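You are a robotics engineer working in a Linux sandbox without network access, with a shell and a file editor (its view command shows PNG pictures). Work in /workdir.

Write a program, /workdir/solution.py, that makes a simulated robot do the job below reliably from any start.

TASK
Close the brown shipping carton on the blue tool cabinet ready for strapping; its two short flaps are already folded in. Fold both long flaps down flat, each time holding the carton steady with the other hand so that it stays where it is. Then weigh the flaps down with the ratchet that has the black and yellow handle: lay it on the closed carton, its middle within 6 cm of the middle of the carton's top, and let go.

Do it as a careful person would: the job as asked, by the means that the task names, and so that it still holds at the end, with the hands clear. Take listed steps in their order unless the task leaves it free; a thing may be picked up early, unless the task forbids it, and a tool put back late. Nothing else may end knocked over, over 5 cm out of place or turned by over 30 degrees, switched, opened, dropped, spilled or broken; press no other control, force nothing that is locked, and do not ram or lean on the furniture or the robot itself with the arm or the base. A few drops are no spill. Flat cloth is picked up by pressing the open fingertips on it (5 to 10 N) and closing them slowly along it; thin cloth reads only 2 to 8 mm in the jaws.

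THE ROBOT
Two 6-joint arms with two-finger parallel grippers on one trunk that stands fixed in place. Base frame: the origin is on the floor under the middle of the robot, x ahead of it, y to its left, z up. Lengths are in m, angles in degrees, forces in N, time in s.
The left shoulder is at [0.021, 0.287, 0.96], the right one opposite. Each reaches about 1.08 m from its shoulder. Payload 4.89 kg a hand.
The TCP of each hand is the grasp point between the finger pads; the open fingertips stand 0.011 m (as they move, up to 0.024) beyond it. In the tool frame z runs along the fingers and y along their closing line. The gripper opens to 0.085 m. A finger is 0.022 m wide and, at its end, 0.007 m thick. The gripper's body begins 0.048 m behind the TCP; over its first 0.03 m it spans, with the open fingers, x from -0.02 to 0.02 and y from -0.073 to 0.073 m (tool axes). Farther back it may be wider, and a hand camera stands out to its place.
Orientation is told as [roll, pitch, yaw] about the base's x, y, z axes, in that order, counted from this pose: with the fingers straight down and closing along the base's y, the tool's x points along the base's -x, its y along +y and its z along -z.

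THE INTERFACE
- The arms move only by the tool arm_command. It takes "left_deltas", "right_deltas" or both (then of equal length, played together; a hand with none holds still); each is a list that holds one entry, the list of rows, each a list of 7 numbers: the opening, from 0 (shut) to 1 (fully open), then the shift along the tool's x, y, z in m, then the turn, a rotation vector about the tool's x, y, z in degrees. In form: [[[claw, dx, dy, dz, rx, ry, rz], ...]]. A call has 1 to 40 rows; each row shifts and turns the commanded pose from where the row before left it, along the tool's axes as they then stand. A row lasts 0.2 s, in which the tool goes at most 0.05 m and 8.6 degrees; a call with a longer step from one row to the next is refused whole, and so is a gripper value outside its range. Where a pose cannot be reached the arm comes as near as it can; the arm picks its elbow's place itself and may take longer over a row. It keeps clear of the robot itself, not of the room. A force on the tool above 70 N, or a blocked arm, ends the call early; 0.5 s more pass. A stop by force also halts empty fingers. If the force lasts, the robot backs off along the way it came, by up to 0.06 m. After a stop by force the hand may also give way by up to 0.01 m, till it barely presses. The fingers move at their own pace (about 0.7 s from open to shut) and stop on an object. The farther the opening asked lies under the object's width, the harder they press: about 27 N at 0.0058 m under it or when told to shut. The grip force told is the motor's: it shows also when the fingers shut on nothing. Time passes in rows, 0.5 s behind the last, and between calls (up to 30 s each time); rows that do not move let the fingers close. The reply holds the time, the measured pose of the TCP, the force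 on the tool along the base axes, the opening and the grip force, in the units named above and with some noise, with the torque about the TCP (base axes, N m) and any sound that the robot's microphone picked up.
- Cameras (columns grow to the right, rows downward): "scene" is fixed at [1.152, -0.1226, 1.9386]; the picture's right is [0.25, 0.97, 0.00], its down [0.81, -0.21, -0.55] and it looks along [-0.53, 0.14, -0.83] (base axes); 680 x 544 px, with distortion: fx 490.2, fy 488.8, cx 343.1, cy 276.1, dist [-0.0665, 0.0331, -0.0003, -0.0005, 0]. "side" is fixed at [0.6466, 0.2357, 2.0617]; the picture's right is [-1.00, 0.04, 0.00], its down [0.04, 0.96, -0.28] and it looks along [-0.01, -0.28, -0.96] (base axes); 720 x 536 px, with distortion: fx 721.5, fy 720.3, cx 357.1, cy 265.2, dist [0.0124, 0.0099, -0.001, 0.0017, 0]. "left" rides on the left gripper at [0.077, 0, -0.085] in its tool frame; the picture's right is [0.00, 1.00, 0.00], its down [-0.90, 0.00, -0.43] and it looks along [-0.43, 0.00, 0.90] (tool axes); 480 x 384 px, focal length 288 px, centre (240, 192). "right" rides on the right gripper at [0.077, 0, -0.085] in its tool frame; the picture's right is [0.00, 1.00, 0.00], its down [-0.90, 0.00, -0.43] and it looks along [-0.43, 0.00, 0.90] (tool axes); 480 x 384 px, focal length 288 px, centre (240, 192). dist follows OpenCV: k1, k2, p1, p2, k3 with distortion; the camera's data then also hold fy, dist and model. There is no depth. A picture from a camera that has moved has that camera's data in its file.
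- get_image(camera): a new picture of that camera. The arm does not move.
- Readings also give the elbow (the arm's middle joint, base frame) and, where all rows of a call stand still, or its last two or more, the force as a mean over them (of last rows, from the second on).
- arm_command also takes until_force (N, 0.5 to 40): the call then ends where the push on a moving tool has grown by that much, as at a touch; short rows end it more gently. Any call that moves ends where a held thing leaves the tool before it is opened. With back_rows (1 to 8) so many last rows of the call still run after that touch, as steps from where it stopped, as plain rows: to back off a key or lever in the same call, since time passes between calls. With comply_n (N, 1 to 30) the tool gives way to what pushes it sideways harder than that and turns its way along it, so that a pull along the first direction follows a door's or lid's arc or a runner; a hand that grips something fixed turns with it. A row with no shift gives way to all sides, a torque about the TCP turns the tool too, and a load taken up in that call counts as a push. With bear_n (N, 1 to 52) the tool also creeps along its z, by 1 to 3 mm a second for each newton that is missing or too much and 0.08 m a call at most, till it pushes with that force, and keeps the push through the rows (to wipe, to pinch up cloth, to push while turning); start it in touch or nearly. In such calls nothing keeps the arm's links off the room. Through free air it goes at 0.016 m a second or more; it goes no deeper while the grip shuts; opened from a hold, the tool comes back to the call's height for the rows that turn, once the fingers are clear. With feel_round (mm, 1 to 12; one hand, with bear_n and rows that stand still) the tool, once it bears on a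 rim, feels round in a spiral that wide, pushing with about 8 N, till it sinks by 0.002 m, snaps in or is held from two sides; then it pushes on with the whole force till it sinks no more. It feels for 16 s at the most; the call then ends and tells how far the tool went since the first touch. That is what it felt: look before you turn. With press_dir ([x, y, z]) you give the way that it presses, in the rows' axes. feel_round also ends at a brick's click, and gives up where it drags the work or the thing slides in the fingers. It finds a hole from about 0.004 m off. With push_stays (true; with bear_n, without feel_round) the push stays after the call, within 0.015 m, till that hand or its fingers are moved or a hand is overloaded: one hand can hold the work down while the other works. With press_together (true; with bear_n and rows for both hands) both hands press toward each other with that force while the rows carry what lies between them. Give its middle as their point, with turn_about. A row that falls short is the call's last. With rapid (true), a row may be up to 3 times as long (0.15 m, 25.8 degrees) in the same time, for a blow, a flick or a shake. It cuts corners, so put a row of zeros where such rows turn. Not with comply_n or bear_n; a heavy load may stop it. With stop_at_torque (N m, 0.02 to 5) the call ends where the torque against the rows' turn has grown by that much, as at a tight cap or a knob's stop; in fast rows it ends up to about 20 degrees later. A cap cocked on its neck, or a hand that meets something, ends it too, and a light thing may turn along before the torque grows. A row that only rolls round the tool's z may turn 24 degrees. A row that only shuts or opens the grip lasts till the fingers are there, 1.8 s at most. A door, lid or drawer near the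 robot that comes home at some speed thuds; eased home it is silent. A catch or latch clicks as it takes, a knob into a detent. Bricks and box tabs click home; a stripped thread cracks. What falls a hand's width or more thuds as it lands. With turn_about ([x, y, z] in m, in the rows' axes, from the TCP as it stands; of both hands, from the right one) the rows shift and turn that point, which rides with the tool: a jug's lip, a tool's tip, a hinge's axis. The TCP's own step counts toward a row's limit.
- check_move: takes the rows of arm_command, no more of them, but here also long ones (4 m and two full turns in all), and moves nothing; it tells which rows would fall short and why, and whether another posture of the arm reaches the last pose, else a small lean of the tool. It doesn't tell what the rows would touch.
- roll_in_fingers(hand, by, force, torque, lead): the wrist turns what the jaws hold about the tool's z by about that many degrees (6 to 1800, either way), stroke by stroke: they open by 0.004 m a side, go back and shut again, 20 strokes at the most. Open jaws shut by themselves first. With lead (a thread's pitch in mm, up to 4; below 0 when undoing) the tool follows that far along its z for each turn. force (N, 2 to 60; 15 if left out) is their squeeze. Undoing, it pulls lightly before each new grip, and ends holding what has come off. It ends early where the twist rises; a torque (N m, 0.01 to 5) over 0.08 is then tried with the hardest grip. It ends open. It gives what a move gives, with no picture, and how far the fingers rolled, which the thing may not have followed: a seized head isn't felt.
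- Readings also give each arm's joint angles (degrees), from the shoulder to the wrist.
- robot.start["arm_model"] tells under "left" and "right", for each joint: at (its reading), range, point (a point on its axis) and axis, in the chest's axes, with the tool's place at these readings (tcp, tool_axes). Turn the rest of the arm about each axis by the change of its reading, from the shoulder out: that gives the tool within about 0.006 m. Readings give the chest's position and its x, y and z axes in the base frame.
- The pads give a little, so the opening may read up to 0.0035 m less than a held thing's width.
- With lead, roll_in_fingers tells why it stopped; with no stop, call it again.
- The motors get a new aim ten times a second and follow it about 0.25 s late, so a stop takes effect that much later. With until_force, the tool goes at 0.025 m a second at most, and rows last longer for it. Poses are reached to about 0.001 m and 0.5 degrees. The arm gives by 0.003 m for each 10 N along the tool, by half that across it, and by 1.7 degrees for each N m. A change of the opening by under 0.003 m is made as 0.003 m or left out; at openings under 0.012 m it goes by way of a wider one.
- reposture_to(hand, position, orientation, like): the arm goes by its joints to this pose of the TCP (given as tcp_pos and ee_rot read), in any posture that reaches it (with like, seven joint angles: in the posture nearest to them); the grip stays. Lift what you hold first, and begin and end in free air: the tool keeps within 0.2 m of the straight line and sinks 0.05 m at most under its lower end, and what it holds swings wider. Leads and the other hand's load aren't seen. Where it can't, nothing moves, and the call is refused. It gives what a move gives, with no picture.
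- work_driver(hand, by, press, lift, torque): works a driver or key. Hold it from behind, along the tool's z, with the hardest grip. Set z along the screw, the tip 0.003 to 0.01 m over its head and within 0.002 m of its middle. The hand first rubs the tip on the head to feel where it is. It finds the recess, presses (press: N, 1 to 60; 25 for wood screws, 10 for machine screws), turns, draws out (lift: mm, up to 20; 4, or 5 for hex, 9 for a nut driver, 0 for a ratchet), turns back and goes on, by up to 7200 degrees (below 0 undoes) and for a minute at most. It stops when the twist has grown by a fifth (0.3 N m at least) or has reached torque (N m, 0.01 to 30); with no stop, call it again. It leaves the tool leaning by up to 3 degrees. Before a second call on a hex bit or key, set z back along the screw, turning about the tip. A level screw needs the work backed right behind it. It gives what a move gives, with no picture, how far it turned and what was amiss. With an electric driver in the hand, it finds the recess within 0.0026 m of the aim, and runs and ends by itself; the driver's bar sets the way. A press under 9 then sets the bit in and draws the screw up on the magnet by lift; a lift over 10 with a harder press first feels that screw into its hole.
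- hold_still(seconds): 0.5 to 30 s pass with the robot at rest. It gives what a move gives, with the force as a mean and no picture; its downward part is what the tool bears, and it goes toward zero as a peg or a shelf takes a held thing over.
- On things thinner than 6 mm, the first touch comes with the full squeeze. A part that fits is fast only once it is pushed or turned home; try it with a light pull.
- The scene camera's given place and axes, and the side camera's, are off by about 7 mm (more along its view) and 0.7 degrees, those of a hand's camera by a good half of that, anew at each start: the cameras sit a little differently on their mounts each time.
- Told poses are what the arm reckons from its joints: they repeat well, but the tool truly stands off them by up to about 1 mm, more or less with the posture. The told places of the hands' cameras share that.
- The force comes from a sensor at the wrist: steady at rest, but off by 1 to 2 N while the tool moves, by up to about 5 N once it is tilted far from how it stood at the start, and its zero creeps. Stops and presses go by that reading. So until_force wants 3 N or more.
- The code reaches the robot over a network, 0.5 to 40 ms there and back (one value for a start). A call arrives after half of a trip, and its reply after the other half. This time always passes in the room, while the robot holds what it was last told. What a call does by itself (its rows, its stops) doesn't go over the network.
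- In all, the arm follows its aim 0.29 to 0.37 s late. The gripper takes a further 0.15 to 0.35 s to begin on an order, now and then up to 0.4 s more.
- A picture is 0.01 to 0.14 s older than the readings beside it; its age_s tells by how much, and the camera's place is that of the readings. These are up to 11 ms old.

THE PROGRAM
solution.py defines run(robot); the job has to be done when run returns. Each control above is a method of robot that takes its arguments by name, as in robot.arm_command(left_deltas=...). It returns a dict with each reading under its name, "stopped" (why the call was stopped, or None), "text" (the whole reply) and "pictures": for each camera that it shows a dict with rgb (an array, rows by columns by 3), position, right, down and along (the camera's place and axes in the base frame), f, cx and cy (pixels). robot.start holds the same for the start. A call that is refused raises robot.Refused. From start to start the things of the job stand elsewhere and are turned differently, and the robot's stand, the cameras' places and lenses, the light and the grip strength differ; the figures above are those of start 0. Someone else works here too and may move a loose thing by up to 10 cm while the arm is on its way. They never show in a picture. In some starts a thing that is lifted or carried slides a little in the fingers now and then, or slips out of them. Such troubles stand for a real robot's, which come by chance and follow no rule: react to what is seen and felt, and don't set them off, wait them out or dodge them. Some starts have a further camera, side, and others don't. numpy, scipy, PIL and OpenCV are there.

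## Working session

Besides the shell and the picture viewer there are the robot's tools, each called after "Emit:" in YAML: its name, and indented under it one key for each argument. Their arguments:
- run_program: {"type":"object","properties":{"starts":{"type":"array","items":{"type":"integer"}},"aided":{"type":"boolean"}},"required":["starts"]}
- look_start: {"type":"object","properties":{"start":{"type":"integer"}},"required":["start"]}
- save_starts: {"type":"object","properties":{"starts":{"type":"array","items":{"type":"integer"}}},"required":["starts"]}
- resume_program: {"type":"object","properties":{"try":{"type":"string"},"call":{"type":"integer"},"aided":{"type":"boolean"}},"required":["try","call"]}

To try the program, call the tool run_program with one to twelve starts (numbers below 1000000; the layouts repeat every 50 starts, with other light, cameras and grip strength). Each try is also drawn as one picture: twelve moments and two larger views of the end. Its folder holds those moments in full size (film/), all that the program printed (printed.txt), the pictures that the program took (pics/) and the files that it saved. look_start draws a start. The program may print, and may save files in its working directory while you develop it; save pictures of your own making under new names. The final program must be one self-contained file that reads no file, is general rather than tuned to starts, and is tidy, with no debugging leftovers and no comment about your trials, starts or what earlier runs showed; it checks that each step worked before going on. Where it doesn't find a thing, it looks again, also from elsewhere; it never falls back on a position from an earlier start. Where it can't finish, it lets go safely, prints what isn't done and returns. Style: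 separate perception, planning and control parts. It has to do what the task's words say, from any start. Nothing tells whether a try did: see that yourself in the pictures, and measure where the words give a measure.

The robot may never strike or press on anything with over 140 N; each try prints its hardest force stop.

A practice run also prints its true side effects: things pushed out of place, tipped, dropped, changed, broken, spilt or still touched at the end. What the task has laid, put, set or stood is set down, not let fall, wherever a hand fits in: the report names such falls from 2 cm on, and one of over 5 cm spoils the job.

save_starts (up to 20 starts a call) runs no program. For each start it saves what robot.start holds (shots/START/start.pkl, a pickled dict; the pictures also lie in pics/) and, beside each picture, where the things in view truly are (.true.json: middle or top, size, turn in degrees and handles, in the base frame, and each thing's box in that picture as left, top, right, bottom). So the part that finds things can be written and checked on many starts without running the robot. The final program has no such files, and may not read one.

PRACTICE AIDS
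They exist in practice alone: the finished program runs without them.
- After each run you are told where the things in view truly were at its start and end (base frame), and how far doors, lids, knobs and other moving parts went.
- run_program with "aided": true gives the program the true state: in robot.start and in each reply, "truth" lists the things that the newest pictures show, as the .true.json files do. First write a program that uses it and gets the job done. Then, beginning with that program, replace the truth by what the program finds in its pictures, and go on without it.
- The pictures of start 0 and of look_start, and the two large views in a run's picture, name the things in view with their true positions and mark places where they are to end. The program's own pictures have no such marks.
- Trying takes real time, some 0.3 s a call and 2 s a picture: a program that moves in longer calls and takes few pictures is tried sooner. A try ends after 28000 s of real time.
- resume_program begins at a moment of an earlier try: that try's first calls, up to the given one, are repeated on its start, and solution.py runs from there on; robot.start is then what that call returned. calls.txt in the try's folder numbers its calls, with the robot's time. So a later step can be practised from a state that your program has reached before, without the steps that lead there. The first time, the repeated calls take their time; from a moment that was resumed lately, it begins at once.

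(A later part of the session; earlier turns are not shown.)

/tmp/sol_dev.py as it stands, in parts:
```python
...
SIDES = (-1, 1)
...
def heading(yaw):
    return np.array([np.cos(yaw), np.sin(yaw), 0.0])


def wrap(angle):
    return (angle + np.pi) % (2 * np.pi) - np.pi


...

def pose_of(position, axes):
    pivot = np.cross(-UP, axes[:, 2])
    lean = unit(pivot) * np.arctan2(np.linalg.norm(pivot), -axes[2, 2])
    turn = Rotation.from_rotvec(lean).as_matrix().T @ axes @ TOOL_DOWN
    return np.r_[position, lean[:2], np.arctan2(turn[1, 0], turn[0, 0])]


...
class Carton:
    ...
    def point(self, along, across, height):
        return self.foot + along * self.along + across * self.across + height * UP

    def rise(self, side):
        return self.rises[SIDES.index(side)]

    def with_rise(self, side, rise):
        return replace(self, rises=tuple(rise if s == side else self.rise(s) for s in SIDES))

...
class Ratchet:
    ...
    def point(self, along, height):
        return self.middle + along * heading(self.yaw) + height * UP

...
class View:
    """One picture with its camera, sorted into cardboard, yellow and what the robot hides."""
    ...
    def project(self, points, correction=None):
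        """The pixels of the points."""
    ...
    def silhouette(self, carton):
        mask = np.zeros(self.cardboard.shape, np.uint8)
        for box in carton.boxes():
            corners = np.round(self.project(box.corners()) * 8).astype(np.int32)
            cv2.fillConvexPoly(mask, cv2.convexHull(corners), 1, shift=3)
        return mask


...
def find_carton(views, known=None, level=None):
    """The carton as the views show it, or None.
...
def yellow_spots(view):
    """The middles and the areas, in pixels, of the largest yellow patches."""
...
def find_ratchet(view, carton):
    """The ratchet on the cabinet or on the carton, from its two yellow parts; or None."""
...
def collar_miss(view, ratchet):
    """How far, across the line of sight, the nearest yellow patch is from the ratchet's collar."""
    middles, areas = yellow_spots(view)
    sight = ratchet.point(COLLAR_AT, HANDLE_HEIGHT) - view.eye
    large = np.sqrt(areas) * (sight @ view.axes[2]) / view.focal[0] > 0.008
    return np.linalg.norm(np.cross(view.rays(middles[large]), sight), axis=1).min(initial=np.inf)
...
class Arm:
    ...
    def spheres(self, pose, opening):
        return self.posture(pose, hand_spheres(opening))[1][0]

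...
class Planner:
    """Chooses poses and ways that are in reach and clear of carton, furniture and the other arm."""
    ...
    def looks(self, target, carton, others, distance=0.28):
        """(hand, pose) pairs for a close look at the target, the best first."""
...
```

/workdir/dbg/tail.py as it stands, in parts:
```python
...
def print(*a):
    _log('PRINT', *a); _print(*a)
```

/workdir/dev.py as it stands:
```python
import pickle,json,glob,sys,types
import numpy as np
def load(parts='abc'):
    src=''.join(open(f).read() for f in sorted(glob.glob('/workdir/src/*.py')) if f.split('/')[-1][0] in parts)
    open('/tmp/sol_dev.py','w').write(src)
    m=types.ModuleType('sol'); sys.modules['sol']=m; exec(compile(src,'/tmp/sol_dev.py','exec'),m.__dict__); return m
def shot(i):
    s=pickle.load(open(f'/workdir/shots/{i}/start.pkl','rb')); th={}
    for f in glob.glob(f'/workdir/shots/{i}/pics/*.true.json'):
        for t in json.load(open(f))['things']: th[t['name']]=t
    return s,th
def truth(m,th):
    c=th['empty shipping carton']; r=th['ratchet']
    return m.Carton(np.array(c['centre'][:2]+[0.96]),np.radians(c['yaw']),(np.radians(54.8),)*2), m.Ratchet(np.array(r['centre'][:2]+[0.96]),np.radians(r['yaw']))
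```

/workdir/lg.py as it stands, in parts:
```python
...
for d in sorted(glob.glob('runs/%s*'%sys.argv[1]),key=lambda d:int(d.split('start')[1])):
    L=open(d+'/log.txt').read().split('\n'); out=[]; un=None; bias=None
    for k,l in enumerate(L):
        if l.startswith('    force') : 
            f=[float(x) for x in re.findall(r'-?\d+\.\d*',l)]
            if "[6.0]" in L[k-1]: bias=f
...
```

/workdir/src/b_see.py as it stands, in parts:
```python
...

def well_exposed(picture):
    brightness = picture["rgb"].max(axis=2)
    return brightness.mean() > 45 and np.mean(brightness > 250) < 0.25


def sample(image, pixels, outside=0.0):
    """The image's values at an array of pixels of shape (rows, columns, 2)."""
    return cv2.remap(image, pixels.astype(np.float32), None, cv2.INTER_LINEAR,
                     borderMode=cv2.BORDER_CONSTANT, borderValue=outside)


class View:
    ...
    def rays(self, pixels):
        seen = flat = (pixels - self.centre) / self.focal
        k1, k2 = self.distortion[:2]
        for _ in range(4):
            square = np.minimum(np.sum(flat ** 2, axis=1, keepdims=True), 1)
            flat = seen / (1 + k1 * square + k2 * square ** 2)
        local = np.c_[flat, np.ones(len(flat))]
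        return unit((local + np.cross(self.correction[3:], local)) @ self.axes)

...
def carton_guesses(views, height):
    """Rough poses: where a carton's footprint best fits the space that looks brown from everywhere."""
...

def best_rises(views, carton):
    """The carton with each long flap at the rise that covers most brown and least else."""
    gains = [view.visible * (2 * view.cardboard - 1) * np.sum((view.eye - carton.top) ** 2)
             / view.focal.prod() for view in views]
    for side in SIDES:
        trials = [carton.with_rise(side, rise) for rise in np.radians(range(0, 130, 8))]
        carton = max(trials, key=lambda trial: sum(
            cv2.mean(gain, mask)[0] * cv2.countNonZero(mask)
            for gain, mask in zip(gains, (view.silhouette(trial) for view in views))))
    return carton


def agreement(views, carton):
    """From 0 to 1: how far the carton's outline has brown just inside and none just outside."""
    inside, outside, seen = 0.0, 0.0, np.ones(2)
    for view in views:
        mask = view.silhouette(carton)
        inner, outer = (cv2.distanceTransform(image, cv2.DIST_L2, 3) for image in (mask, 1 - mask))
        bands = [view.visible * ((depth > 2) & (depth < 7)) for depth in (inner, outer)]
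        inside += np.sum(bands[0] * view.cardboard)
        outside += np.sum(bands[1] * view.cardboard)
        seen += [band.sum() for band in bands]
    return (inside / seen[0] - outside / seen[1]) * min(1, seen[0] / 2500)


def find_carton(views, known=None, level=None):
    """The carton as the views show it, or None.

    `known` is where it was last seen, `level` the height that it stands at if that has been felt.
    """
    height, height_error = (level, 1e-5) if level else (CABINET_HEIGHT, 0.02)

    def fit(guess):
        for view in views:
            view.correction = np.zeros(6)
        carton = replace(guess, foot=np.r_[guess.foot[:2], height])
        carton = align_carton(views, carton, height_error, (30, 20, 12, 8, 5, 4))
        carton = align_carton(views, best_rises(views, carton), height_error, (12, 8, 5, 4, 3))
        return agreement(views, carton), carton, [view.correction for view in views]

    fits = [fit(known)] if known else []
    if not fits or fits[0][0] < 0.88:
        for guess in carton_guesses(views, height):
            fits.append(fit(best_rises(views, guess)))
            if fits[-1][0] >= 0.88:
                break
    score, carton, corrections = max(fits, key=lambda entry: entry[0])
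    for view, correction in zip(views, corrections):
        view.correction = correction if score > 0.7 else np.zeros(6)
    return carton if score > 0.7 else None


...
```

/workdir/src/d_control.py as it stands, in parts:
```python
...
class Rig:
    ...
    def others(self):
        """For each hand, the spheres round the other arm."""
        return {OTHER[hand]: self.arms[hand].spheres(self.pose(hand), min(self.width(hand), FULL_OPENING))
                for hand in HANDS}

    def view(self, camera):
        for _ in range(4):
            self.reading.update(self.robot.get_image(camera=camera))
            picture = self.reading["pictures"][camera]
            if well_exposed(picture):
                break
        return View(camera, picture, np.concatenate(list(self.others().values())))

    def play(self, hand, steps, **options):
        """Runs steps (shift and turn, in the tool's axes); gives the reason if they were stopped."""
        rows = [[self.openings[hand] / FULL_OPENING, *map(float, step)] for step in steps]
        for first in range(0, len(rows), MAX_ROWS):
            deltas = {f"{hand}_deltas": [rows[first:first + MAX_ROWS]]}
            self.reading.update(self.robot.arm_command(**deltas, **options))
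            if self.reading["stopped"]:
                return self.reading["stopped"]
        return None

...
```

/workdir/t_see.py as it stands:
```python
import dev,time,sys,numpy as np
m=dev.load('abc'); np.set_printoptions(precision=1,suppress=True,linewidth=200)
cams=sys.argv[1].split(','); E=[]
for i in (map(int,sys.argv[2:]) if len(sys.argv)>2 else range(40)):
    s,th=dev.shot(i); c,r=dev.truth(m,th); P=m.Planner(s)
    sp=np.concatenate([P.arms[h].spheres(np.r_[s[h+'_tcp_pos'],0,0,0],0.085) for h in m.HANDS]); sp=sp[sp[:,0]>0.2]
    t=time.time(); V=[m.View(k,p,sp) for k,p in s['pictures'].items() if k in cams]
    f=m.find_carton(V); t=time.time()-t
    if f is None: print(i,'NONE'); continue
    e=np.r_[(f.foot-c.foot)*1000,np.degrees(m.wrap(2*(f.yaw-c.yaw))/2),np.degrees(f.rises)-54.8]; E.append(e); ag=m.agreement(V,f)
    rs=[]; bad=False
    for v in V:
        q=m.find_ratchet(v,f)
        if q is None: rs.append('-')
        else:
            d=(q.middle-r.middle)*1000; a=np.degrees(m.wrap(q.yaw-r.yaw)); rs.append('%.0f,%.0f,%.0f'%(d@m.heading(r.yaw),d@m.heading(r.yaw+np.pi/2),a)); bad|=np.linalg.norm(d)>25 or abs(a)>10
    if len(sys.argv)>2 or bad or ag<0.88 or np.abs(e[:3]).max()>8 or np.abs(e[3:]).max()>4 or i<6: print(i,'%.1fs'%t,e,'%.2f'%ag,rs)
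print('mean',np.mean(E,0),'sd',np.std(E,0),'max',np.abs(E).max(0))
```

```bash
cd /workdir && ls runs/015_start30/pics | head -30 | tr '\n' ' '; python3 - <<'E'
import cv2,glob,numpy as np
F=sorted(glob.glob('/workdir/runs/015_start30/pics/*.png'))
ims=[]
for f in F[4:18]:
    im=cv2.imread(f); b=im.max(2); print(f.split('/')[-1],b.mean().round(),(b>250).mean().round(2))
for f in (F[4],F[5],F[6],F[10],F[11],F[15]):
    ims.append(cv2.resize(cv2.imread(f),(480,384)))
cv2.imwrite('/workdir/v/a.png',np.vstack([np.hstack(ims[:3]),np.hstack(ims[3:])]))
E
```

```text
000_left.json 000_left.png 000_right.json 000_right.png 000_scene.json 000_scene.png 000_side.json 000_side.png 001_scene.json 001_scene.png 002_scene.json 002_scene.png 003_scene.json 003_scene.png 004_scene.json 004_scene.png 005_right.json 005_right.png 006_left.json 006_left.png 007_side.json 007_side.png 011_scene.json 011_scene.png 012_scene.json 012_scene.png 013_scene.json 013_scene.png 014_scene.json 014_scene.png 001_scene.png 14.0 0.0
002_scene.png 14.0 0.0
003_scene.png 14.0 0.0
004_scene.png 14.0 0.0
005_right.png 79.0 0.0
006_left.png 100.0 0.01
007_side.png 93.0 0.02
011_scene.png 15.0 0.0
012_scene.png 15.0 0.0
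013_scene.png 15.0 0.0
014_scene.png 15.0 0.0
015_right.png 67.0 0.0
016_left.png 106.0 0.0
017_side.png 97.0 0.02
```

View /workdir/v/a.png

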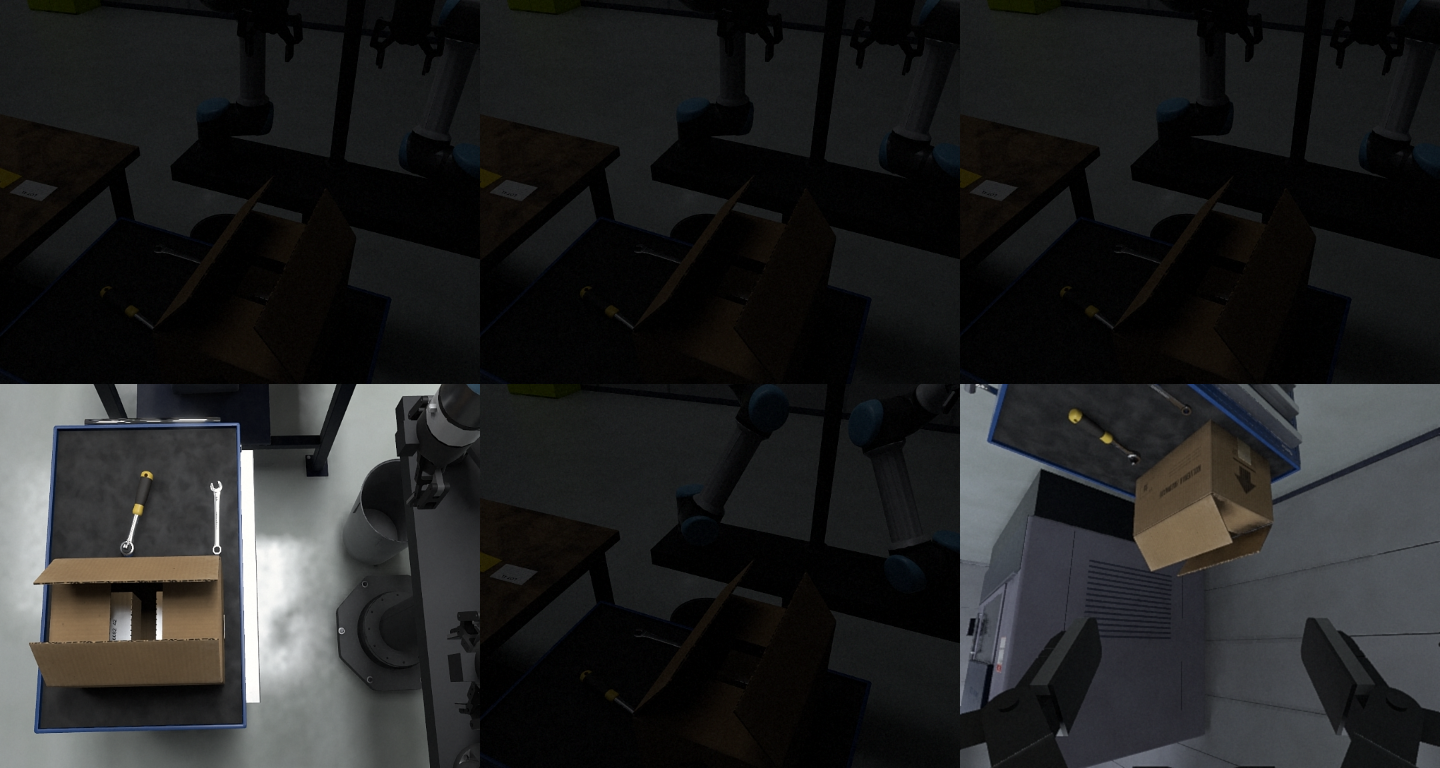

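```bash
cd /workdir && python3 - <<'E'
import cv2,glob,numpy as np,collections
for d in sorted(glob.glob('shots/*'),key=lambda d:int(d.split('/')[1])):
    for f in sorted(glob.glob(d+'/pics/*.png')):
        b=cv2.imread(f).max(2)
        if b.mean()<50 or (b>250).mean()>0.15: print(f,b.mean().round(),(b>250).mean().round(2))
for d in sorted(glob.glob('runs/*')):
    S=collections.defaultdict(list)
    for f in sorted(glob.glob(d+'/pics/*.png')):
        b=cv2.imread(f).max(2); S[f.split('_')[-1][:-4]].append((b.mean(),(b>250).mean()))
    o=[]
    for k,v in S.items():
        v=np.array(v); bad=(v[:,0]<45)|(v[:,1]>0.25)
        if bad.any(): o.append('%s %d/%d min %.0f clip %.2f'%(k,bad.sum(),len(v),v[:,0].min(),v[:,1].max()))
    if o: print(d,o)
E
```

```text
shots/11/pics/000_right.png 188.0 0.46
shots/30/pics/000_scene.png 14.0 0.0
runs/007_start11 ['right 1/1 min 188 clip 0.46']
runs/012_start11 ['right 65/90 min 123 clip 0.55']
runs/013_start11 ['right 57/73 min 121 clip 0.56']
runs/015_start30 ['scene 41/41 min 14 clip 0.00']
```

Emit:
save_starts:
  starts: [50,51,52,53,54,55,56,57,58,59,60,61,62,63,64,65,66,67,68,69]

```text
shots/50: start.pkl, pics/000_scene.true.json, pics/000_right.true.json, pics/000_left.true.json, pics/000_side.true.json
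shots/51: start.pkl, pics/000_scene.true.json, pics/000_right.true.json, pics/000_left.true.json, pics/000_side.true.json
shots/52: start.pkl, pics/000_scene.true.json, pics/000_right.true.json, pics/000_left.true.json, pics/000_side.true.json
shots/53: start.pkl, pics/000_scene.true.json, pics/000_right.true.json, pics/000_left.true.json, pics/000_side.true.json
shots/54: start.pkl, pics/000_scene.true.json, pics/000_right.true.json, pics/000_left.true.json, pics/000_side.true.json
shots/55: start.pkl, pics/000_scene.true.json, pics/000_right.true.json, pics/000_left.true.json, pics/000_side.true.json
shots/56: start.pkl, pics/000_scene.true.json, pics/000_right.true.json, pics/000_left.true.json, pics/000_side.true.json
shots/57: start.pkl, pics/000_scene.true.json, pics/000_right.true.json, pics/000_left.true.json, pics/000_side.true.json
shots/58: start.pkl, pics/000_scene.true.json, pics/000_right.true.json, pics/000_left.true.json, pics/000_side.true.json
shots/59: start.pkl, pics/000_scene.true.json, pics/000_right.true.json, pics/000_left.true.json, pics/000_side.true.json
shots/60: start.pkl, pics/000_scene.true.json, pics/000_right.true.json, pics/000_left.true.json, pics/000_side.true.json
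shots/61: start.pkl, pics/000_scene.true.json, pics/000_right.true.json, pics/000_left.true.json, pics/000_side.true.json
shots/62: start.pkl, pics/000_scene.true.json, pics/000_right.true.json, pics/000_left.true.json, pics/000_side.true.json
shots/63: start.pkl, pics/000_scene.true.json, pics/000_right.true.json, pics/000_left.true.json, pics/000_side.true.json
shots/64: start.pkl, pics/000_scene.true.json, pics/000_right.true.json, pics/000_left.true.json, pics/000_side.true.json
shots/65: start.pkl, pics/000_scene.true.json, pics/000_right.true.json, pics/000_left.true.json, pics/000_side.true.json
shots/66: start.pkl, pics/000_scene.true.json, pics/000_right.true.json, pics/000_left.true.json, pics/000_side.true.json
shots/67: start.pkl, pics/000_scene.true.json, pics/000_right.true.json, pics/000_left.true.json, pics/000_side.true.json
shots/68: start.pkl, pics/000_scene.true.json, pics/000_right.true.json, pics/000_left.true.json, pics/000_side.true.json
shots/69: start.pkl, pics/000_scene.true.json, pics/000_right.true.json, pics/000_left.true.json, pics/000_side.true.json
```

Emit:
save_starts:
  starts: [70,71,72,73,74,75,76,77,78,79,80,81,82,83,84,85,86,87,88,89]

```text
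shots/70: start.pkl, pics/000_scene.true.json, pics/000_right.true.json, pics/000_left.true.json, pics/000_side.true.json
shots/71: start.pkl, pics/000_scene.true.json, pics/000_right.true.json, pics/000_left.true.json, pics/000_side.true.json
shots/72: start.pkl, pics/000_scene.true.json, pics/000_right.true.json, pics/000_left.true.json, pics/000_side.true.json
shots/73: start.pkl, pics/000_scene.true.json, pics/000_right.true.json, pics/000_left.true.json, pics/000_side.true.json
shots/74: start.pkl, pics/000_scene.true.json, pics/000_right.true.json, pics/000_left.true.json, pics/000_side.true.json
shots/75: start.pkl, pics/000_scene.true.json, pics/000_right.true.json, pics/000_left.true.json, pics/000_side.true.json
shots/76: start.pkl, pics/000_scene.true.json, pics/000_right.true.json, pics/000_left.true.json, pics/000_side.true.json
shots/77: start.pkl, pics/000_scene.true.json, pics/000_right.true.json, pics/000_left.true.json, pics/000_side.true.json
shots/78: start.pkl, pics/000_scene.true.json, pics/000_right.true.json, pics/000_left.true.json, pics/000_side.true.json
shots/79: start.pkl, pics/000_scene.true.json, pics/000_right.true.json, pics/000_left.true.json, pics/000_side.true.json
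shots/80: start.pkl, pics/000_scene.true.json, pics/000_right.true.json, pics/000_left.true.json, pics/000_side.true.json
shots/81: start.pkl, pics/000_scene.true.json, pics/000_right.true.json, pics/000_left.true.json, pics/000_side.true.json
shots/82: start.pkl, pics/000_scene.true.json, pics/000_right.true.json, pics/000_left.true.json, pics/000_side.true.json
shots/83: start.pkl, pics/000_scene.true.json, pics/000_right.true.json, pics/000_left.true.json, pics/000_side.true.json
shots/84: start.pkl, pics/000_scene.true.json, pics/000_right.true.json, pics/000_left.true.json, pics/000_side.true.json
shots/85: start.pkl, pics/000_scene.true.json, pics/000_right.true.json, pics/000_left.true.json, pics/000_side.true.json
shots/86: start.pkl, pics/000_scene.true.json, pics/000_right.true.json, pics/000_left.true.json, pics/000_side.true.json
shots/87: start.pkl, pics/000_scene.true.json, pics/000_right.true.json, pics/000_left.true.json, pics/000_side.true.json
shots/88: start.pkl, pics/000_scene.true.json, pics/000_right.true.json, pics/000_left.true.json, pics/000_side.true.json
shots/89: start.pkl, pics/000_scene.true.json, pics/000_right.true.json, pics/000_left.true.json, pics/000_side.true.json
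```

Emit:
save_starts:
  starts: [100,101,102,103,104,105,106,107,108,109,110,111,112,113,114,115,116,117,118,119]

```text
shots/100: start.pkl, pics/000_scene.true.json, pics/000_right.true.json, pics/000_left.true.json, pics/000_side.true.json
shots/101: start.pkl, pics/000_scene.true.json, pics/000_right.true.json, pics/000_left.true.json, pics/000_side.true.json
shots/102: start.pkl, pics/000_scene.true.json, pics/000_right.true.json, pics/000_left.true.json, pics/000_side.true.json
shots/103: start.pkl, pics/000_scene.true.json, pics/000_right.true.json, pics/000_left.true.json, pics/000_side.true.json
shots/104: start.pkl, pics/000_scene.true.json, pics/000_right.true.json, pics/000_left.true.json, pics/000_side.true.json
shots/105: start.pkl, pics/000_scene.true.json, pics/000_right.true.json, pics/000_left.true.json, pics/000_side.true.json
shots/106: start.pkl, pics/000_scene.true.json, pics/000_right.true.json, pics/000_left.true.json, pics/000_side.true.json
shots/107: start.pkl, pics/000_scene.true.json, pics/000_right.true.json, pics/000_left.true.json, pics/000_side.true.json
shots/108: start.pkl, pics/000_scene.true.json, pics/000_right.true.json, pics/000_left.true.json, pics/000_side.true.json
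shots/109: start.pkl, pics/000_scene.true.json, pics/000_right.true.json, pics/000_left.true.json, pics/000_side.true.json
shots/110: start.pkl, pics/000_scene.true.json, pics/000_right.true.json, pics/000_left.true.json, pics/000_side.true.json
shots/111: start.pkl, pics/000_scene.true.json, pics/000_right.true.json, pics/000_left.true.json, pics/000_side.true.json
shots/112: start.pkl, pics/000_scene.true.json, pics/000_right.true.json, pics/000_left.true.json, pics/000_side.true.json
shots/113: start.pkl, pics/000_scene.true.json, pics/000_right.true.json, pics/000_left.true.json, pics/000_side.true.json
shots/114: start.pkl, pics/000_scene.true.json, pics/000_right.true.json, pics/000_left.true.json, pics/000_side.true.json
shots/115: start.pkl, pics/000_scene.true.json, pics/000_right.true.json, pics/000_left.true.json, pics/000_side.true.json
shots/116: start.pkl, pics/000_scene.true.json, pics/000_right.true.json, pics/000_left.true.json, pics/000_side.true.json
shots/117: start.pkl, pics/000_scene.true.json, pics/000_right.true.json, pics/000_left.true.json, pics/000_side.true.json
shots/118: start.pkl, pics/000_scene.true.json, pics/000_right.true.json, pics/000_left.true.json, pics/000_side.true.json
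shots/119: start.pkl, pics/000_scene.true.json, pics/000_right.true.json, pics/000_left.true.json, pics/000_side.true.json
```

Emit:
save_starts:
  starts: [120,121,122,123,124,125,126,127,128,129,130,131,132,133,134,135,136,137,138,139]

```text
shots/120: start.pkl, pics/000_scene.true.json, pics/000_right.true.json, pics/000_left.true.json, pics/000_side.true.json
shots/121: start.pkl, pics/000_scene.true.json, pics/000_right.true.json, pics/000_left.true.json, pics/000_side.true.json
shots/122: start.pkl, pics/000_scene.true.json, pics/000_right.true.json, pics/000_left.true.json, pics/000_side.true.json
shots/123: start.pkl, pics/000_scene.true.json, pics/000_right.true.json, pics/000_left.true.json, pics/000_side.true.json
shots/124: start.pkl, pics/000_scene.true.json, pics/000_right.true.json, pics/000_left.true.json, pics/000_side.true.json
shots/125: start.pkl, pics/000_scene.true.json, pics/000_right.true.json, pics/000_left.true.json, pics/000_side.true.json
shots/126: start.pkl, pics/000_scene.true.json, pics/000_right.true.json, pics/000_left.true.json, pics/000_side.true.json
shots/127: start.pkl, pics/000_scene.true.json, pics/000_right.true.json, pics/000_left.true.json, pics/000_side.true.json
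shots/128: start.pkl, pics/000_scene.true.json, pics/000_right.true.json, pics/000_left.true.json, pics/000_side.true.json
shots/129: start.pkl, pics/000_scene.true.json, pics/000_right.true.json, pics/000_left.true.json, pics/000_side.true.json
shots/130: start.pkl, pics/000_scene.true.json, pics/000_right.true.json, pics/000_left.true.json, pics/000_side.true.json
shots/131: start.pkl, pics/000_scene.true.json, pics/000_right.true.json, pics/000_left.true.json, pics/000_side.true.json
shots/132: start.pkl, pics/000_scene.true.json, pics/000_right.true.json, pics/000_left.true.json, pics/000_side.true.json
shots/133: start.pkl, pics/000_scene.true.json, pics/000_right.true.json, pics/000_left.true.json, pics/000_side.true.json
shots/134: start.pkl, pics/000_scene.true.json, pics/000_right.true.json, pics/000_left.true.json, pics/000_side.true.json
shots/135: start.pkl, pics/000_scene.true.json, pics/000_right.true.json, pics/000_left.true.json, pics/000_side.true.json
shots/136: start.pkl, pics/000_scene.true.json, pics/000_right.true.json, pics/000_left.true.json, pics/000_side.true.json
shots/137: start.pkl, pics/000_scene.true.json, pics/000_right.true.json, pics/000_left.true.json, pics/000_side.true.json
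shots/138: start.pkl, pics/000_scene.true.json, pics/000_right.true.json, pics/000_left.true.json, pics/000_side.true.json
shots/139: start.pkl, pics/000_scene.true.json, pics/000_right.true.json, pics/000_left.true.json, pics/000_side.true.json
```

```bash
cd /workdir; python3 - <<'E'
import cv2,glob,numpy as np,collections
for d in sorted(glob.glob('shots/*'),key=lambda d:int(d.split('/')[1])):
    for f in sorted(glob.glob(d+'/pics/*.png')):
        b=cv2.imread(f).max(2)
        if b.mean()<50 or (b>250).mean()>0.15: print(f,b.mean().round(),(b>250).mean().round(2))
E
L="$(seq 50 89) $(seq 100 139)"; sed -i 's/if len(sys.argv)>2 or bad/if 2<len(sys.argv)<12 or bad/' t_see.py; (python3 t_see.py scene,left,right,side $L > /tmp/o1 & python3 t_see.py scene,left,right $L > /tmp/o2; wait); cat /tmp/o1; echo; cat /tmp/o2
```

```text
shots/11/pics/000_right.png 188.0 0.46
shots/30/pics/000_scene.png 14.0 0.0
50 1.8s [ 4.9  1.1 -9.  -0.2  0.5 -0.6] 0.97 ['-1,-5,-1', '-1,-7,2', '-', '-3,-4,0']
51 1.9s [ 1.5 -0.1 -8.  -0.1  0.2 -1. ] 0.99 ['-2,-1,0', '-', '6,3,-0', '-1,4,-1']
56 1.7s [  5.6  -1.6  -0.   -0.2 -54.8  -0.8] 0.95 ['2,7,1', '2,4,-1', '-', '4,7,0']
59 1.9s [ 0.2  0.4 -2.3 -0.2 -0.1  0. ] 0.98 ['-107,3,179', '-3,-2,-2', '-4,-1,-1', '-1,1,-0']
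67 1.9s [ 2.7 -2.2 -8.1 -0.2 -0.2 -0. ] 0.99 ['-7,-1,-1', '-3,-3,2', '-7,-3,-8', '-7,-4,1']
71 2.3s [-0.4  0.9 -0.2 -0.2 -0.4  1.2] 0.98 ['-106,-4,-179', '-', '1,-3,-0', '-2,-2,0']
74 1.7s [ 4.1  1.5 -9.  -0.  -0.8  1.3] 0.98 ['1,3,-1', '4,15,-0', '6,2,-0', '2,2,-0']
109 0.7s [ 1.8  1.2 -3.7  0.  -0.4  0.4] 0.97 ['-109,4,-179', '-', '-3,6,-2', '-2,2,-0']
116 0.5s [  3.3  -3.5 -11.2   0.1  -0.3   0.3] 0.99 ['-', '-', '-0,-3,1', '-3,-4,-0']
121 0.5s [ -0.1   3.1  -0.1  -0.2  -0.6 -54.8] 0.93 ['-0,-3,1', '-13,-7,1', '-3,-5,0', '-3,-2,1']
123 0.5s [ -0.9  -2.3   0.8  -0.7  -4.  -54.8] 0.95 ['3,3,0', '-6,-1,5', '1,-0,-0', '0,-1,-1']
126 0.5s [ 0.6  1.4 -8.3 -0.   0.7 -1. ] 0.97 ['-0,0,0', '-95,1,-176', '6,1,0', '4,3,-2']
127 0.5s [  5.   -0.6 -11.1   0.6   0.2  -0.6] 0.99 ['-4,-1,-1', '-14,2,-1', '-', '-10,1,-1']
mean [ 0.8 -0.9 -2.4 -0.  -0.9 -1.3] sd [2.3 2.2 3.6 0.3 6.1 8.6] max [ 6.2  6.8 11.2  0.7 54.8 54.8]

50 1.3s [  7.1   1.1 -13.   -0.2   0.3  -0.3] 0.96 ['-1,-8,-1', '-2,-13,2', '-']
55 1.4s [-0.1 -3.5 -8.8  0.1 -2.4  0.8] 0.96 ['-4,-2,1', '2,-1,-0', '1,1,0']
56 1.0s [  5.7  -2.    1.1  -0.2 -54.8  -0.7] 0.96 ['3,7,1', '2,4,-1', '-']
59 1.3s [-0.1  0.4 -1.  -0.1 -0.2 -0.4] 0.98 ['-107,2,179', '-3,-3,-2', '-4,-2,-1']
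63 1.7s [ 1.4 -5.3 -8.5 -0.1 -0.1 -0.8] 0.98 ['-8,1,-2', '-', '-5,2,1']
67 1.0s [  5.   -1.4 -12.1  -0.6  -0.   -0.8] 0.98 ['-6,-3,-1', '-3,-7,2', '-7,-7,-8']
69 1.2s [  4.1  -1.6 -10.3  -0.1   0.8  -1.2] 0.98 ['-4,-3,2', '9,1,0', '2,-3,1']
71 1.2s [-1.   0.7  1.8 -0.3 -1.3  1.3] 0.97 ['-106,-4,-179', '-', '2,-3,-0']
74 1.4s [  5.2   0.6 -10.2   0.3  -0.8   1.5] 0.96 ['2,1,-0', '5,15,-0', '7,2,-0']
109 1.1s [ 1.6  1.  -2.3  0.1 -1.2  0.3] 0.95 ['-108,3,-179', '-', '-3,5,-2']
116 1.2s [  3.1  -3.7 -11.3   0.2  -0.5   0.1] 0.99 ['-', '-', '-0,-3,1']
121 0.8s [ -1.5   3.6   3.6  -0.4   0.6 -54.8] 0.92 ['0,-4,1', '-9,-6,1', '-1,-6,0']
123 0.5s [ -2.6  -2.1   3.8  -0.8  -1.9 -54.8] 0.97 ['2,2,0', '-6,-4,5', '-1,-2,-0']
126 1.0s [ 0.8  1.8 -8.2 -0.2  0.9 -1. ] 0.96 ['1,0,0', '-94,1,-176', '6,1,0']
127 0.5s [  5.6  -0.9 -10.3   0.8  -0.2  -0.3] 0.99 ['-5,-1,-1', '-14,3,-1', '-']
mean [ 0.8 -0.9 -1.7 -0.1 -0.8 -1.2] sd [2.6 2.3 4.4 0.4 6.1 8.6] max [ 7.1  7.5 13.   1.  54.8 54.8]
```

```bash
cd /workdir && cat > t_rise.py <<'E'
import dev,sys,cv2,numpy as np
m=dev.load('abc'); np.set_printoptions(precision=1,suppress=True,linewidth=200); rows=[]
for i in map(int,sys.argv[1:]):
    s,th=dev.shot(i); c,r=dev.truth(m,th); P=m.Planner(s)
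    sp=np.concatenate([P.arms[h].spheres(np.r_[s[h+'_tcp_pos'],0,0,0],0.085) for h in m.HANDS]); sp=sp[sp[:,0]>0.2]
    V=[m.View(k,p,sp) for k,p in s['pictures'].items()]; f=m.find_carton(V); print(i,np.degrees(f.rises))
    side=m.SIDES[int(np.argmin(f.rises))]; ims=[]
    for v,(k,p) in zip(V,s['pictures'].items()):
        g=v.visible*(2*v.cardboard-1)*np.sum((v.eye-f.top)**2)/v.focal.prod()
        sc=np.array([np.sum(g*v.silhouette(f.with_rise(side,a))) for a in np.radians(range(0,130,8))]); print('  ',k,(sc-sc[0])*1000)
        im=p['rgb'][...,::-1].copy(); im[...,0]=np.where(v.cardboard>0.5,200,im[...,0]); im=(im*(0.5+0.5*v.visible[...,None])).astype(np.uint8)
        cv2.drawContours(im,cv2.findContours(v.silhouette(f),1,1)[0],-1,(0,255,0),1); ims.append(cv2.resize(im,(400,320)))
    rows.append(np.hstack(ims))
cv2.imwrite('v/a.png',np.vstack(rows))
E
python3 t_rise.py 56 121 123
```

```text
56 [ 0. 54.]
   scene [  0.   -0.5  -0.8  -1.   -1.   -0.9  -0.5  -0.4  -4.9  -9.  -12.8 -16.2 -19.2 -21.7 -23.6 -25.  -25.7]
   right [ 0.   0.   0.   0.   0.   0.   0.   0.   0.   0.   0.   0.   0.   0.   0.  -0.3 -2.4]
   left [  0.   -0.   -0.   -0.   -0.   -0.   -0.   -0.1  -0.6  -1.4  -3.   -4.7  -6.5  -7.9  -8.9  -9.6 -10.3]
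   side [  0.   -0.2  -0.4  -0.5  -0.4  -0.3   0.1   0.2  -0.3  -0.3  -5.7 -11.3 -16.5 -21.1 -25.1 -28.5 -31. ]
121 [54.2  0. ]
   scene [  0.   -0.5  -1.   -1.3  -1.3  -1.2  -0.6   0.1  -1.5  -5.4  -9.1 -12.5 -15.8 -18.5 -21.1 -22.8 -24.4]
   right [ 0.   0.1  0.2  0.2  0.2  0.1 -0.1 -0.3 -0.7 -1.  -1.3 -1.6 -1.8 -1.9 -1.8 -2.3 -1.2]
   left [0. 0. 0. 0. 0. 0. 0. 0. 0. 0. 0. 0. 0. 0. 0. 0. 0.]
   side [  0.   -0.2  -0.3  -0.4  -0.4  -0.3  -0.    0.1  -0.4  -0.6  -2.9  -8.7 -14.3 -19.4 -23.8 -27.6 -30.7]
123 [50.8  0. ]
   scene [  0.   -0.6  -1.   -1.3  -1.4  -1.3  -0.9  -0.1  -2.5  -5.8  -8.8 -11.7 -14.1 -16.3 -18.1 -19.3 -20.4]
   right [ 0.   0.   0.  -0.1 -0.1 -0.1 -0.2 -0.2 -0.2 -0.3 -0.3 -0.4 -0.4 -0.5 -0.6 -0.7 -1. ]
   left [0. 0. 0. 0. 0. 0. 0. 0. 0. 0. 0. 0. 0. 0. 0. 0. 0.]
   side [  0.   -0.   -0.1  -0.   -0.    0.2   0.4   0.3  -0.3  -0.6  -0.7  -0.5  -4.  -10.1 -15.8 -21.1 -25.7]
```

View /workdir/v/a.png

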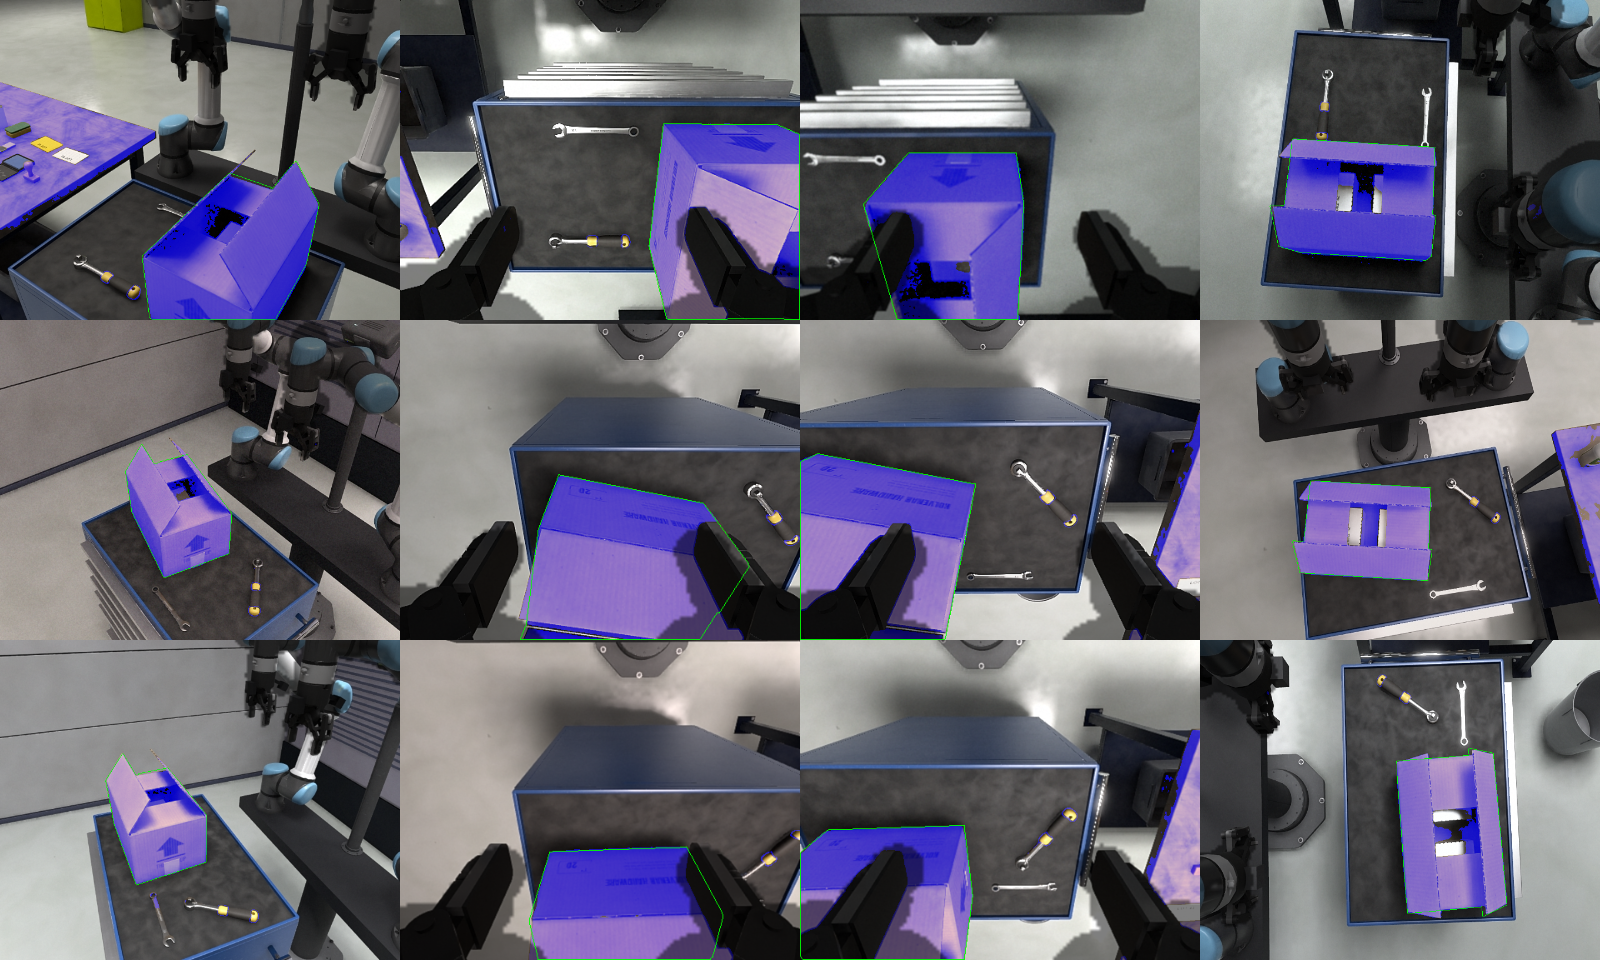

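```bash
cd /workdir && python3 - <<'E'
s=open('src/b_see.py').read()
old=s[s.index("def best_rises"):s.index("def agreement")]
new='''def best_rises(views, carton):
    """The carton with each long flap at the rise that covers most brown and least else.

    Where the views leave that open, as with a flap seen edge on, the rise stays as it was.
    """
    gains = [view.visible * (2 * view.cardboard - 1) * np.sum((view.eye - carton.top) ** 2)
             / view.focal.prod() for view in views]

    def area(trial):
        return sum(np.vdot(gain, view.silhouette(trial)) for gain, view in zip(gains, views))

    for side in SIDES:
        rises = np.radians(range(0, 130, 8))
        areas = [area(carton.with_rise(side, rise)) for rise in rises]
        carton = carton.with_rise(side, rises[np.argmax(areas - 0.002 * np.abs(rises - carton.rise(side)))])
    return carton


'''
s=s.replace(old,new)
s=s.replace("""        for guess in carton_guesses(views, height):
            fits.append""","""        for guess in carton_guesses(views, height):
            if known:
                guess = replace(known, foot=guess.foot, yaw=known.yaw + wrap(2 * (guess.yaw - known.yaw)) / 2)
            fits.append""")
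old=s[s.index("def well_exposed"):s.index("def sample")]
s=s.replace(old,"")
open('src/b_see.py','w').write(s)
s=open('src/d_control.py').read()
old=s[s.index("        for _ in range(4):\n            self.reading.update(self.robot.get_image"):s.index("    def play(")]
s=s.replace(old,'''        self.reading.update(self.robot.get_image(camera=camera))
        return View(camera, self.reading["pictures"][camera], np.concatenate(list(self.others().values())))

''')
open('src/d_control.py','w').write(s)
E
python3 t_see.py scene,left,right 24 56 121 123 30 11
python3 - <<'E'
import cv2,numpy as np
a,b=[cv2.imread('/workdir/runs/015_start30/pics/00%d_scene.png'%k).astype(float) for k in (1,2)]
print((a-b).std()/1.41,a.mean(),np.percentile(a,[1,50,99]))
d=(a-b); print(np.corrcoef(d[...,0].ravel(),d[...,1].ravel())[0,1],np.corrcoef(d[:,1:,1].ravel(),d[:,:-1,1].ravel())[0,1])
for i in (80,130): print(cv2.imread('/workdir/shots/%d/pics/000_scene.png'%i).mean(),np.percentile(cv2.imread('/workdir/shots/%d/pics/000_scene.png'%i),[1,50,99]))
for i in (11,61,111): print(cv2.imread('/workdir/shots/%d/pics/000_right.png'%i).mean(),np.percentile(cv2.imread('/workdir/shots/%d/pics/000_right.png'%i),[1,10,25,50,99]))
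E
```

```text
24 2.5s [-1.9  0.3  1.1 -0.6  0.2 -0.2] 0.87 ['-1,5,-1', '-', '2,1,-0']
56 0.9s [ 6.  -1.7 -0.8 -0.1  1.2 -1.2] 0.99 ['5,6,1', '3,6,-1', '-']
121 0.9s [ 1.2  4.7 -1.9 -0.   0.4  0.3] 0.95 ['-2,-4,1', '-15,-7,1', '-6,-6,0']
123 0.9s [-1.8 -2.2  2.2 -0.9 -2.  -0.5] 0.97 ['3,2,0', '-5,-2,5', '-0,-1,-0']
30 2.5s [-3.8 -3.4  0.6  0.2  1.2  0.2] 0.81 ['-5,2,-0', '-5,8,2', '-']
11 0.9s [0.6 0.1 3.4 0.6 0.7 0.3] 0.99 ['-7,-0,1', '-', '0,-5,-1']
mean [ 0.  -0.4  0.8 -0.1  0.3 -0.2] sd [3.1 2.6 1.8 0.5 1.1 0.6] max [6.  4.7 3.4 0.9 2.  1.2]
1.7140405312468017 12.755938220876587 [ 0.  8. 32.]
0.7798920965605124 0.42817968011217833
97.88179426182238 [  4. 100. 214.]
85.2381172505767 [  3.  88. 177.]
181.09571940104166 [ 22.  58. 115. 210. 255.]
119.69595449942129 [  9.  35.  70. 120. 238.]
102.39779188368055 [  4.  28.  58. 103. 195.]
```

```bash
cd /workdir && ls runs/015_start18/pics | tail -5; ls runs/015_start18; head -c 600 runs/015_start18/pics/$(ls runs/015_start18/pics | grep true | tail -1)
```

```text
124_right.png
125_left.json
125_left.png
126_side.json
126_side.png
calls.txt
film
film.png
log.txt
pics
printed.txt
solution.pyhead: error reading 'runs/015_start18/pics/': Is a directory
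```

```bash
cd /workdir && cat > t_expo.py <<'E'
import dev,pv,json,cv2,sys,glob,re,os,pickle,numpy as np
m=dev.load('ab'); np.set_printoptions(precision=1,suppress=True,linewidth=200); rng=np.random.default_rng(0)
def pic(f):
    d=json.load(open(f)); d['rgb']=cv2.imread(f.replace('.json','.png'))[...,::-1].copy(); return d
def expose(p,g):
    if g==1: return p
    n=cv2.GaussianBlur(rng.normal(size=p['rgb'].shape[:2]),(0,0),0.55)[...,None]*2.9+rng.normal(size=p['rgb'].shape)*0.8
    return dict(p,rgb=np.clip(np.round(p['rgb']*g+n),0,255).astype(np.uint8))
NO=np.zeros((0,4))
if not os.path.exists('/tmp/looks.pkl'):
    D=[]
    for d in sorted(glob.glob('runs/01[0-35-9]*')):
        L=[l for l in open(d+'/log.txt') if 'survey True' in l][-1]; x=[float(t) for t in re.findall(r'-?\d+\.\d*',L.split('True')[1])]
        c=(np.array(x[:3])/1000,np.radians(x[3])); C=m.Carton(*c,(0,0)); F=pv.low(d[5:])
        for k,f in enumerate(F[:-2]):
            z=[json.load(open(g))['position'][2] for g in F[k:k+3]]
            if z[1]<1.135 and z[2]<z[1]-0.025 and z[0]>1.13:
                r=m.find_ratchet(m.View('left',pic(f),NO),C)
                if r: D.append((c,(r.middle,r.yaw),F[k:k+3]))
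    pickle.dump(D,open('/tmp/looks.pkl','wb'))
D=pickle.load(open('/tmp/looks.pkl','rb')); print(len(D))
for g in map(float,sys.argv[1:]):
    E=[];bad=[];Cm=[]
    for n,(c,r,F) in enumerate(D):
        if g>1 and 'start11' in F[0] and 'right' in F[0]: continue
        C=m.Carton(*c,(0,0)); r=m.Ratchet(*r); q=m.find_ratchet(m.View('left',expose(pic(F[0]),g),NO),C)
        if q is None: bad.append('%d:none'%n); q=r
        else:
            d=(q.middle-r.middle)*1000; e=[d@m.heading(r.yaw),d@m.heading(r.yaw+np.pi/2),np.degrees(m.wrap(q.yaw-r.yaw))]
            if np.abs(e).max()>6: bad.append('%d:%s'%(n,np.array(e))); q=r
            else: E.append(e)
        for f in F[1:]:
            ref=m.collar_miss(m.View('left',pic(f),NO),r); got=m.collar_miss(m.View('left',expose(pic(f),g),NO),q)
            if (ref<0.011)!=(got<0.011): bad.append('%d:c%.0f>%.0f'%(n,ref*1e3,got*1e3))
            elif ref<0.011: Cm.append(got*1e3)
    print(g,len(E),'err max',np.abs(E).max(0),'collar',np.percentile(Cm,[50,90,100]),bad)
E
python3 t_expo.py 1 0.14 0.09 2 2.8
```

```text
52
1.0 52 err max [0. 0. 0.] collar [ 2.7  7.  10. ] []
0.14 45 err max [0.8 5.8 3.6] collar [3.2 8.2 9.8] ['8:[0.4 9.8 6.1]', '11:[ 1.3 -7.4  2.4]', '17:[-0.3  9.7  5.8]', '18:[-0.6  9.6  5.8]', '30:[ 0.7 -6.5 -0. ]', '33:[ 1.1 -7.9  2.5]', '34:[-0.5  8.6  5.5]']
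0.09 44 err max [1.7 5.8 3.6] collar [3.1 8.  9.9] ['8:[ 0.5 -7.9 -4.8]', '11:[ 1.6 -7.2  2.5]', '16:[ 6.8  9.3 -2.1]', '17:none', '18:[-1.2  9.7  5.9]', '30:[ 0.2 -6.7 -0.4]', '33:[ 0.3 -8.3  1.6]', '34:[-0.8  8.8  5.4]']
2.0 40 err max [1.5 0.3 4. ] collar [ 2.7  7.5 10.8] ['4:c3>inf', '6:c7>15', '8:none', '26:c2>16', '31:c4>16', '40:c10>27', '41:c9>14', '41:c10>23', '50:c1>18', '51:c1>21']
2.8 15 err max [3.1 0.6 0.4] collar [ 3.   9.7 11. ] ['0:none', '1:none', '2:none', '3:none', '4:none', '4:c3>inf', '5:none', '6:c7>15', '7:none', '8:none', '13:[-1.9  1.5  8.3]', '13:c7>13', '19:none', '20:none', '20:c3>11', '21:none', '21:c6>13', '22:none', '22:c3>39', '23:none', '24:c6>12', '25:c4>14', '25:c6>15', '26:none', '26:c2>49', '26:c2>22', '31:[-14.4   0.2 172.9]', '31:c4>13', '36:c2>17', '39:c8>18', '39:c8>15', '40:c9>13', '41:none', '41:c9>44', '41:c10>16', '42:none', '43:none', '44:none', '45:none', '45:c3>19', '46:[-93.4   7.9  98.1]', '48:none', '49:none', '50:none', '51:none']
```

```bash
cd /workdir && cat > t_mask.py <<'E'
import sys; A=sys.argv[1:]; sys.argv=sys.argv[:1]
exec(open('t_expo.py').read())
out=[]
for a in A:
    n,k,g=a.split(','); c,r,F=D[int(n)]; p=expose(pic(F[int(k)]),float(g)); v=m.View('left',p,NO); r=m.Ratchet(*r)
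    ctr=v.project(r.point(-0.05 if k=='0' else -0.02,0.012)).astype(int); W=70 if k=='0' else 110
    x0,y0=np.clip(ctr-W,0,[480-2*W,384-2*W]); S=320/(2*W)
    im=np.clip(p['rgb'][...,::-1]*(1/float(g) if float(g)<1 else 1),0,255).astype(np.uint8)
    im=cv2.resize(im[y0:y0+2*W,x0:x0+2*W],(320,320)); ms=cv2.resize(v.yellow.astype(np.uint8)[y0:y0+2*W,x0:x0+2*W],(320,320),interpolation=0)
    cv2.drawContours(im,cv2.findContours(ms,cv2.RETR_LIST,1)[0],-1,(255,0,0),1)
    for q in m.yellow_spots(v)[0][:4]: cv2.circle(im,tuple(((q-[x0,y0]+0.5)*S).astype(int).tolist()),2,(0,0,255),-1)
    cv2.putText(im,a+' '+F[0].split('/')[1],(3,12),0,0.45,(0,255,0),1); out.append(im)
while len(out)%4: out.append(out[0]*0)
cv2.imwrite('v/a.png',np.vstack([np.hstack(out[k:k+4]) for k in range(0,len(out),4)]))
E
python3 t_mask.py 8,0,1 8,0,0.14 11,0,1 11,0,0.14 17,0,1 17,0,0.14 30,0,1 30,0,0.14 4,2,2 26,2,2 50,2,2 8,0,2
```

```text
52
```

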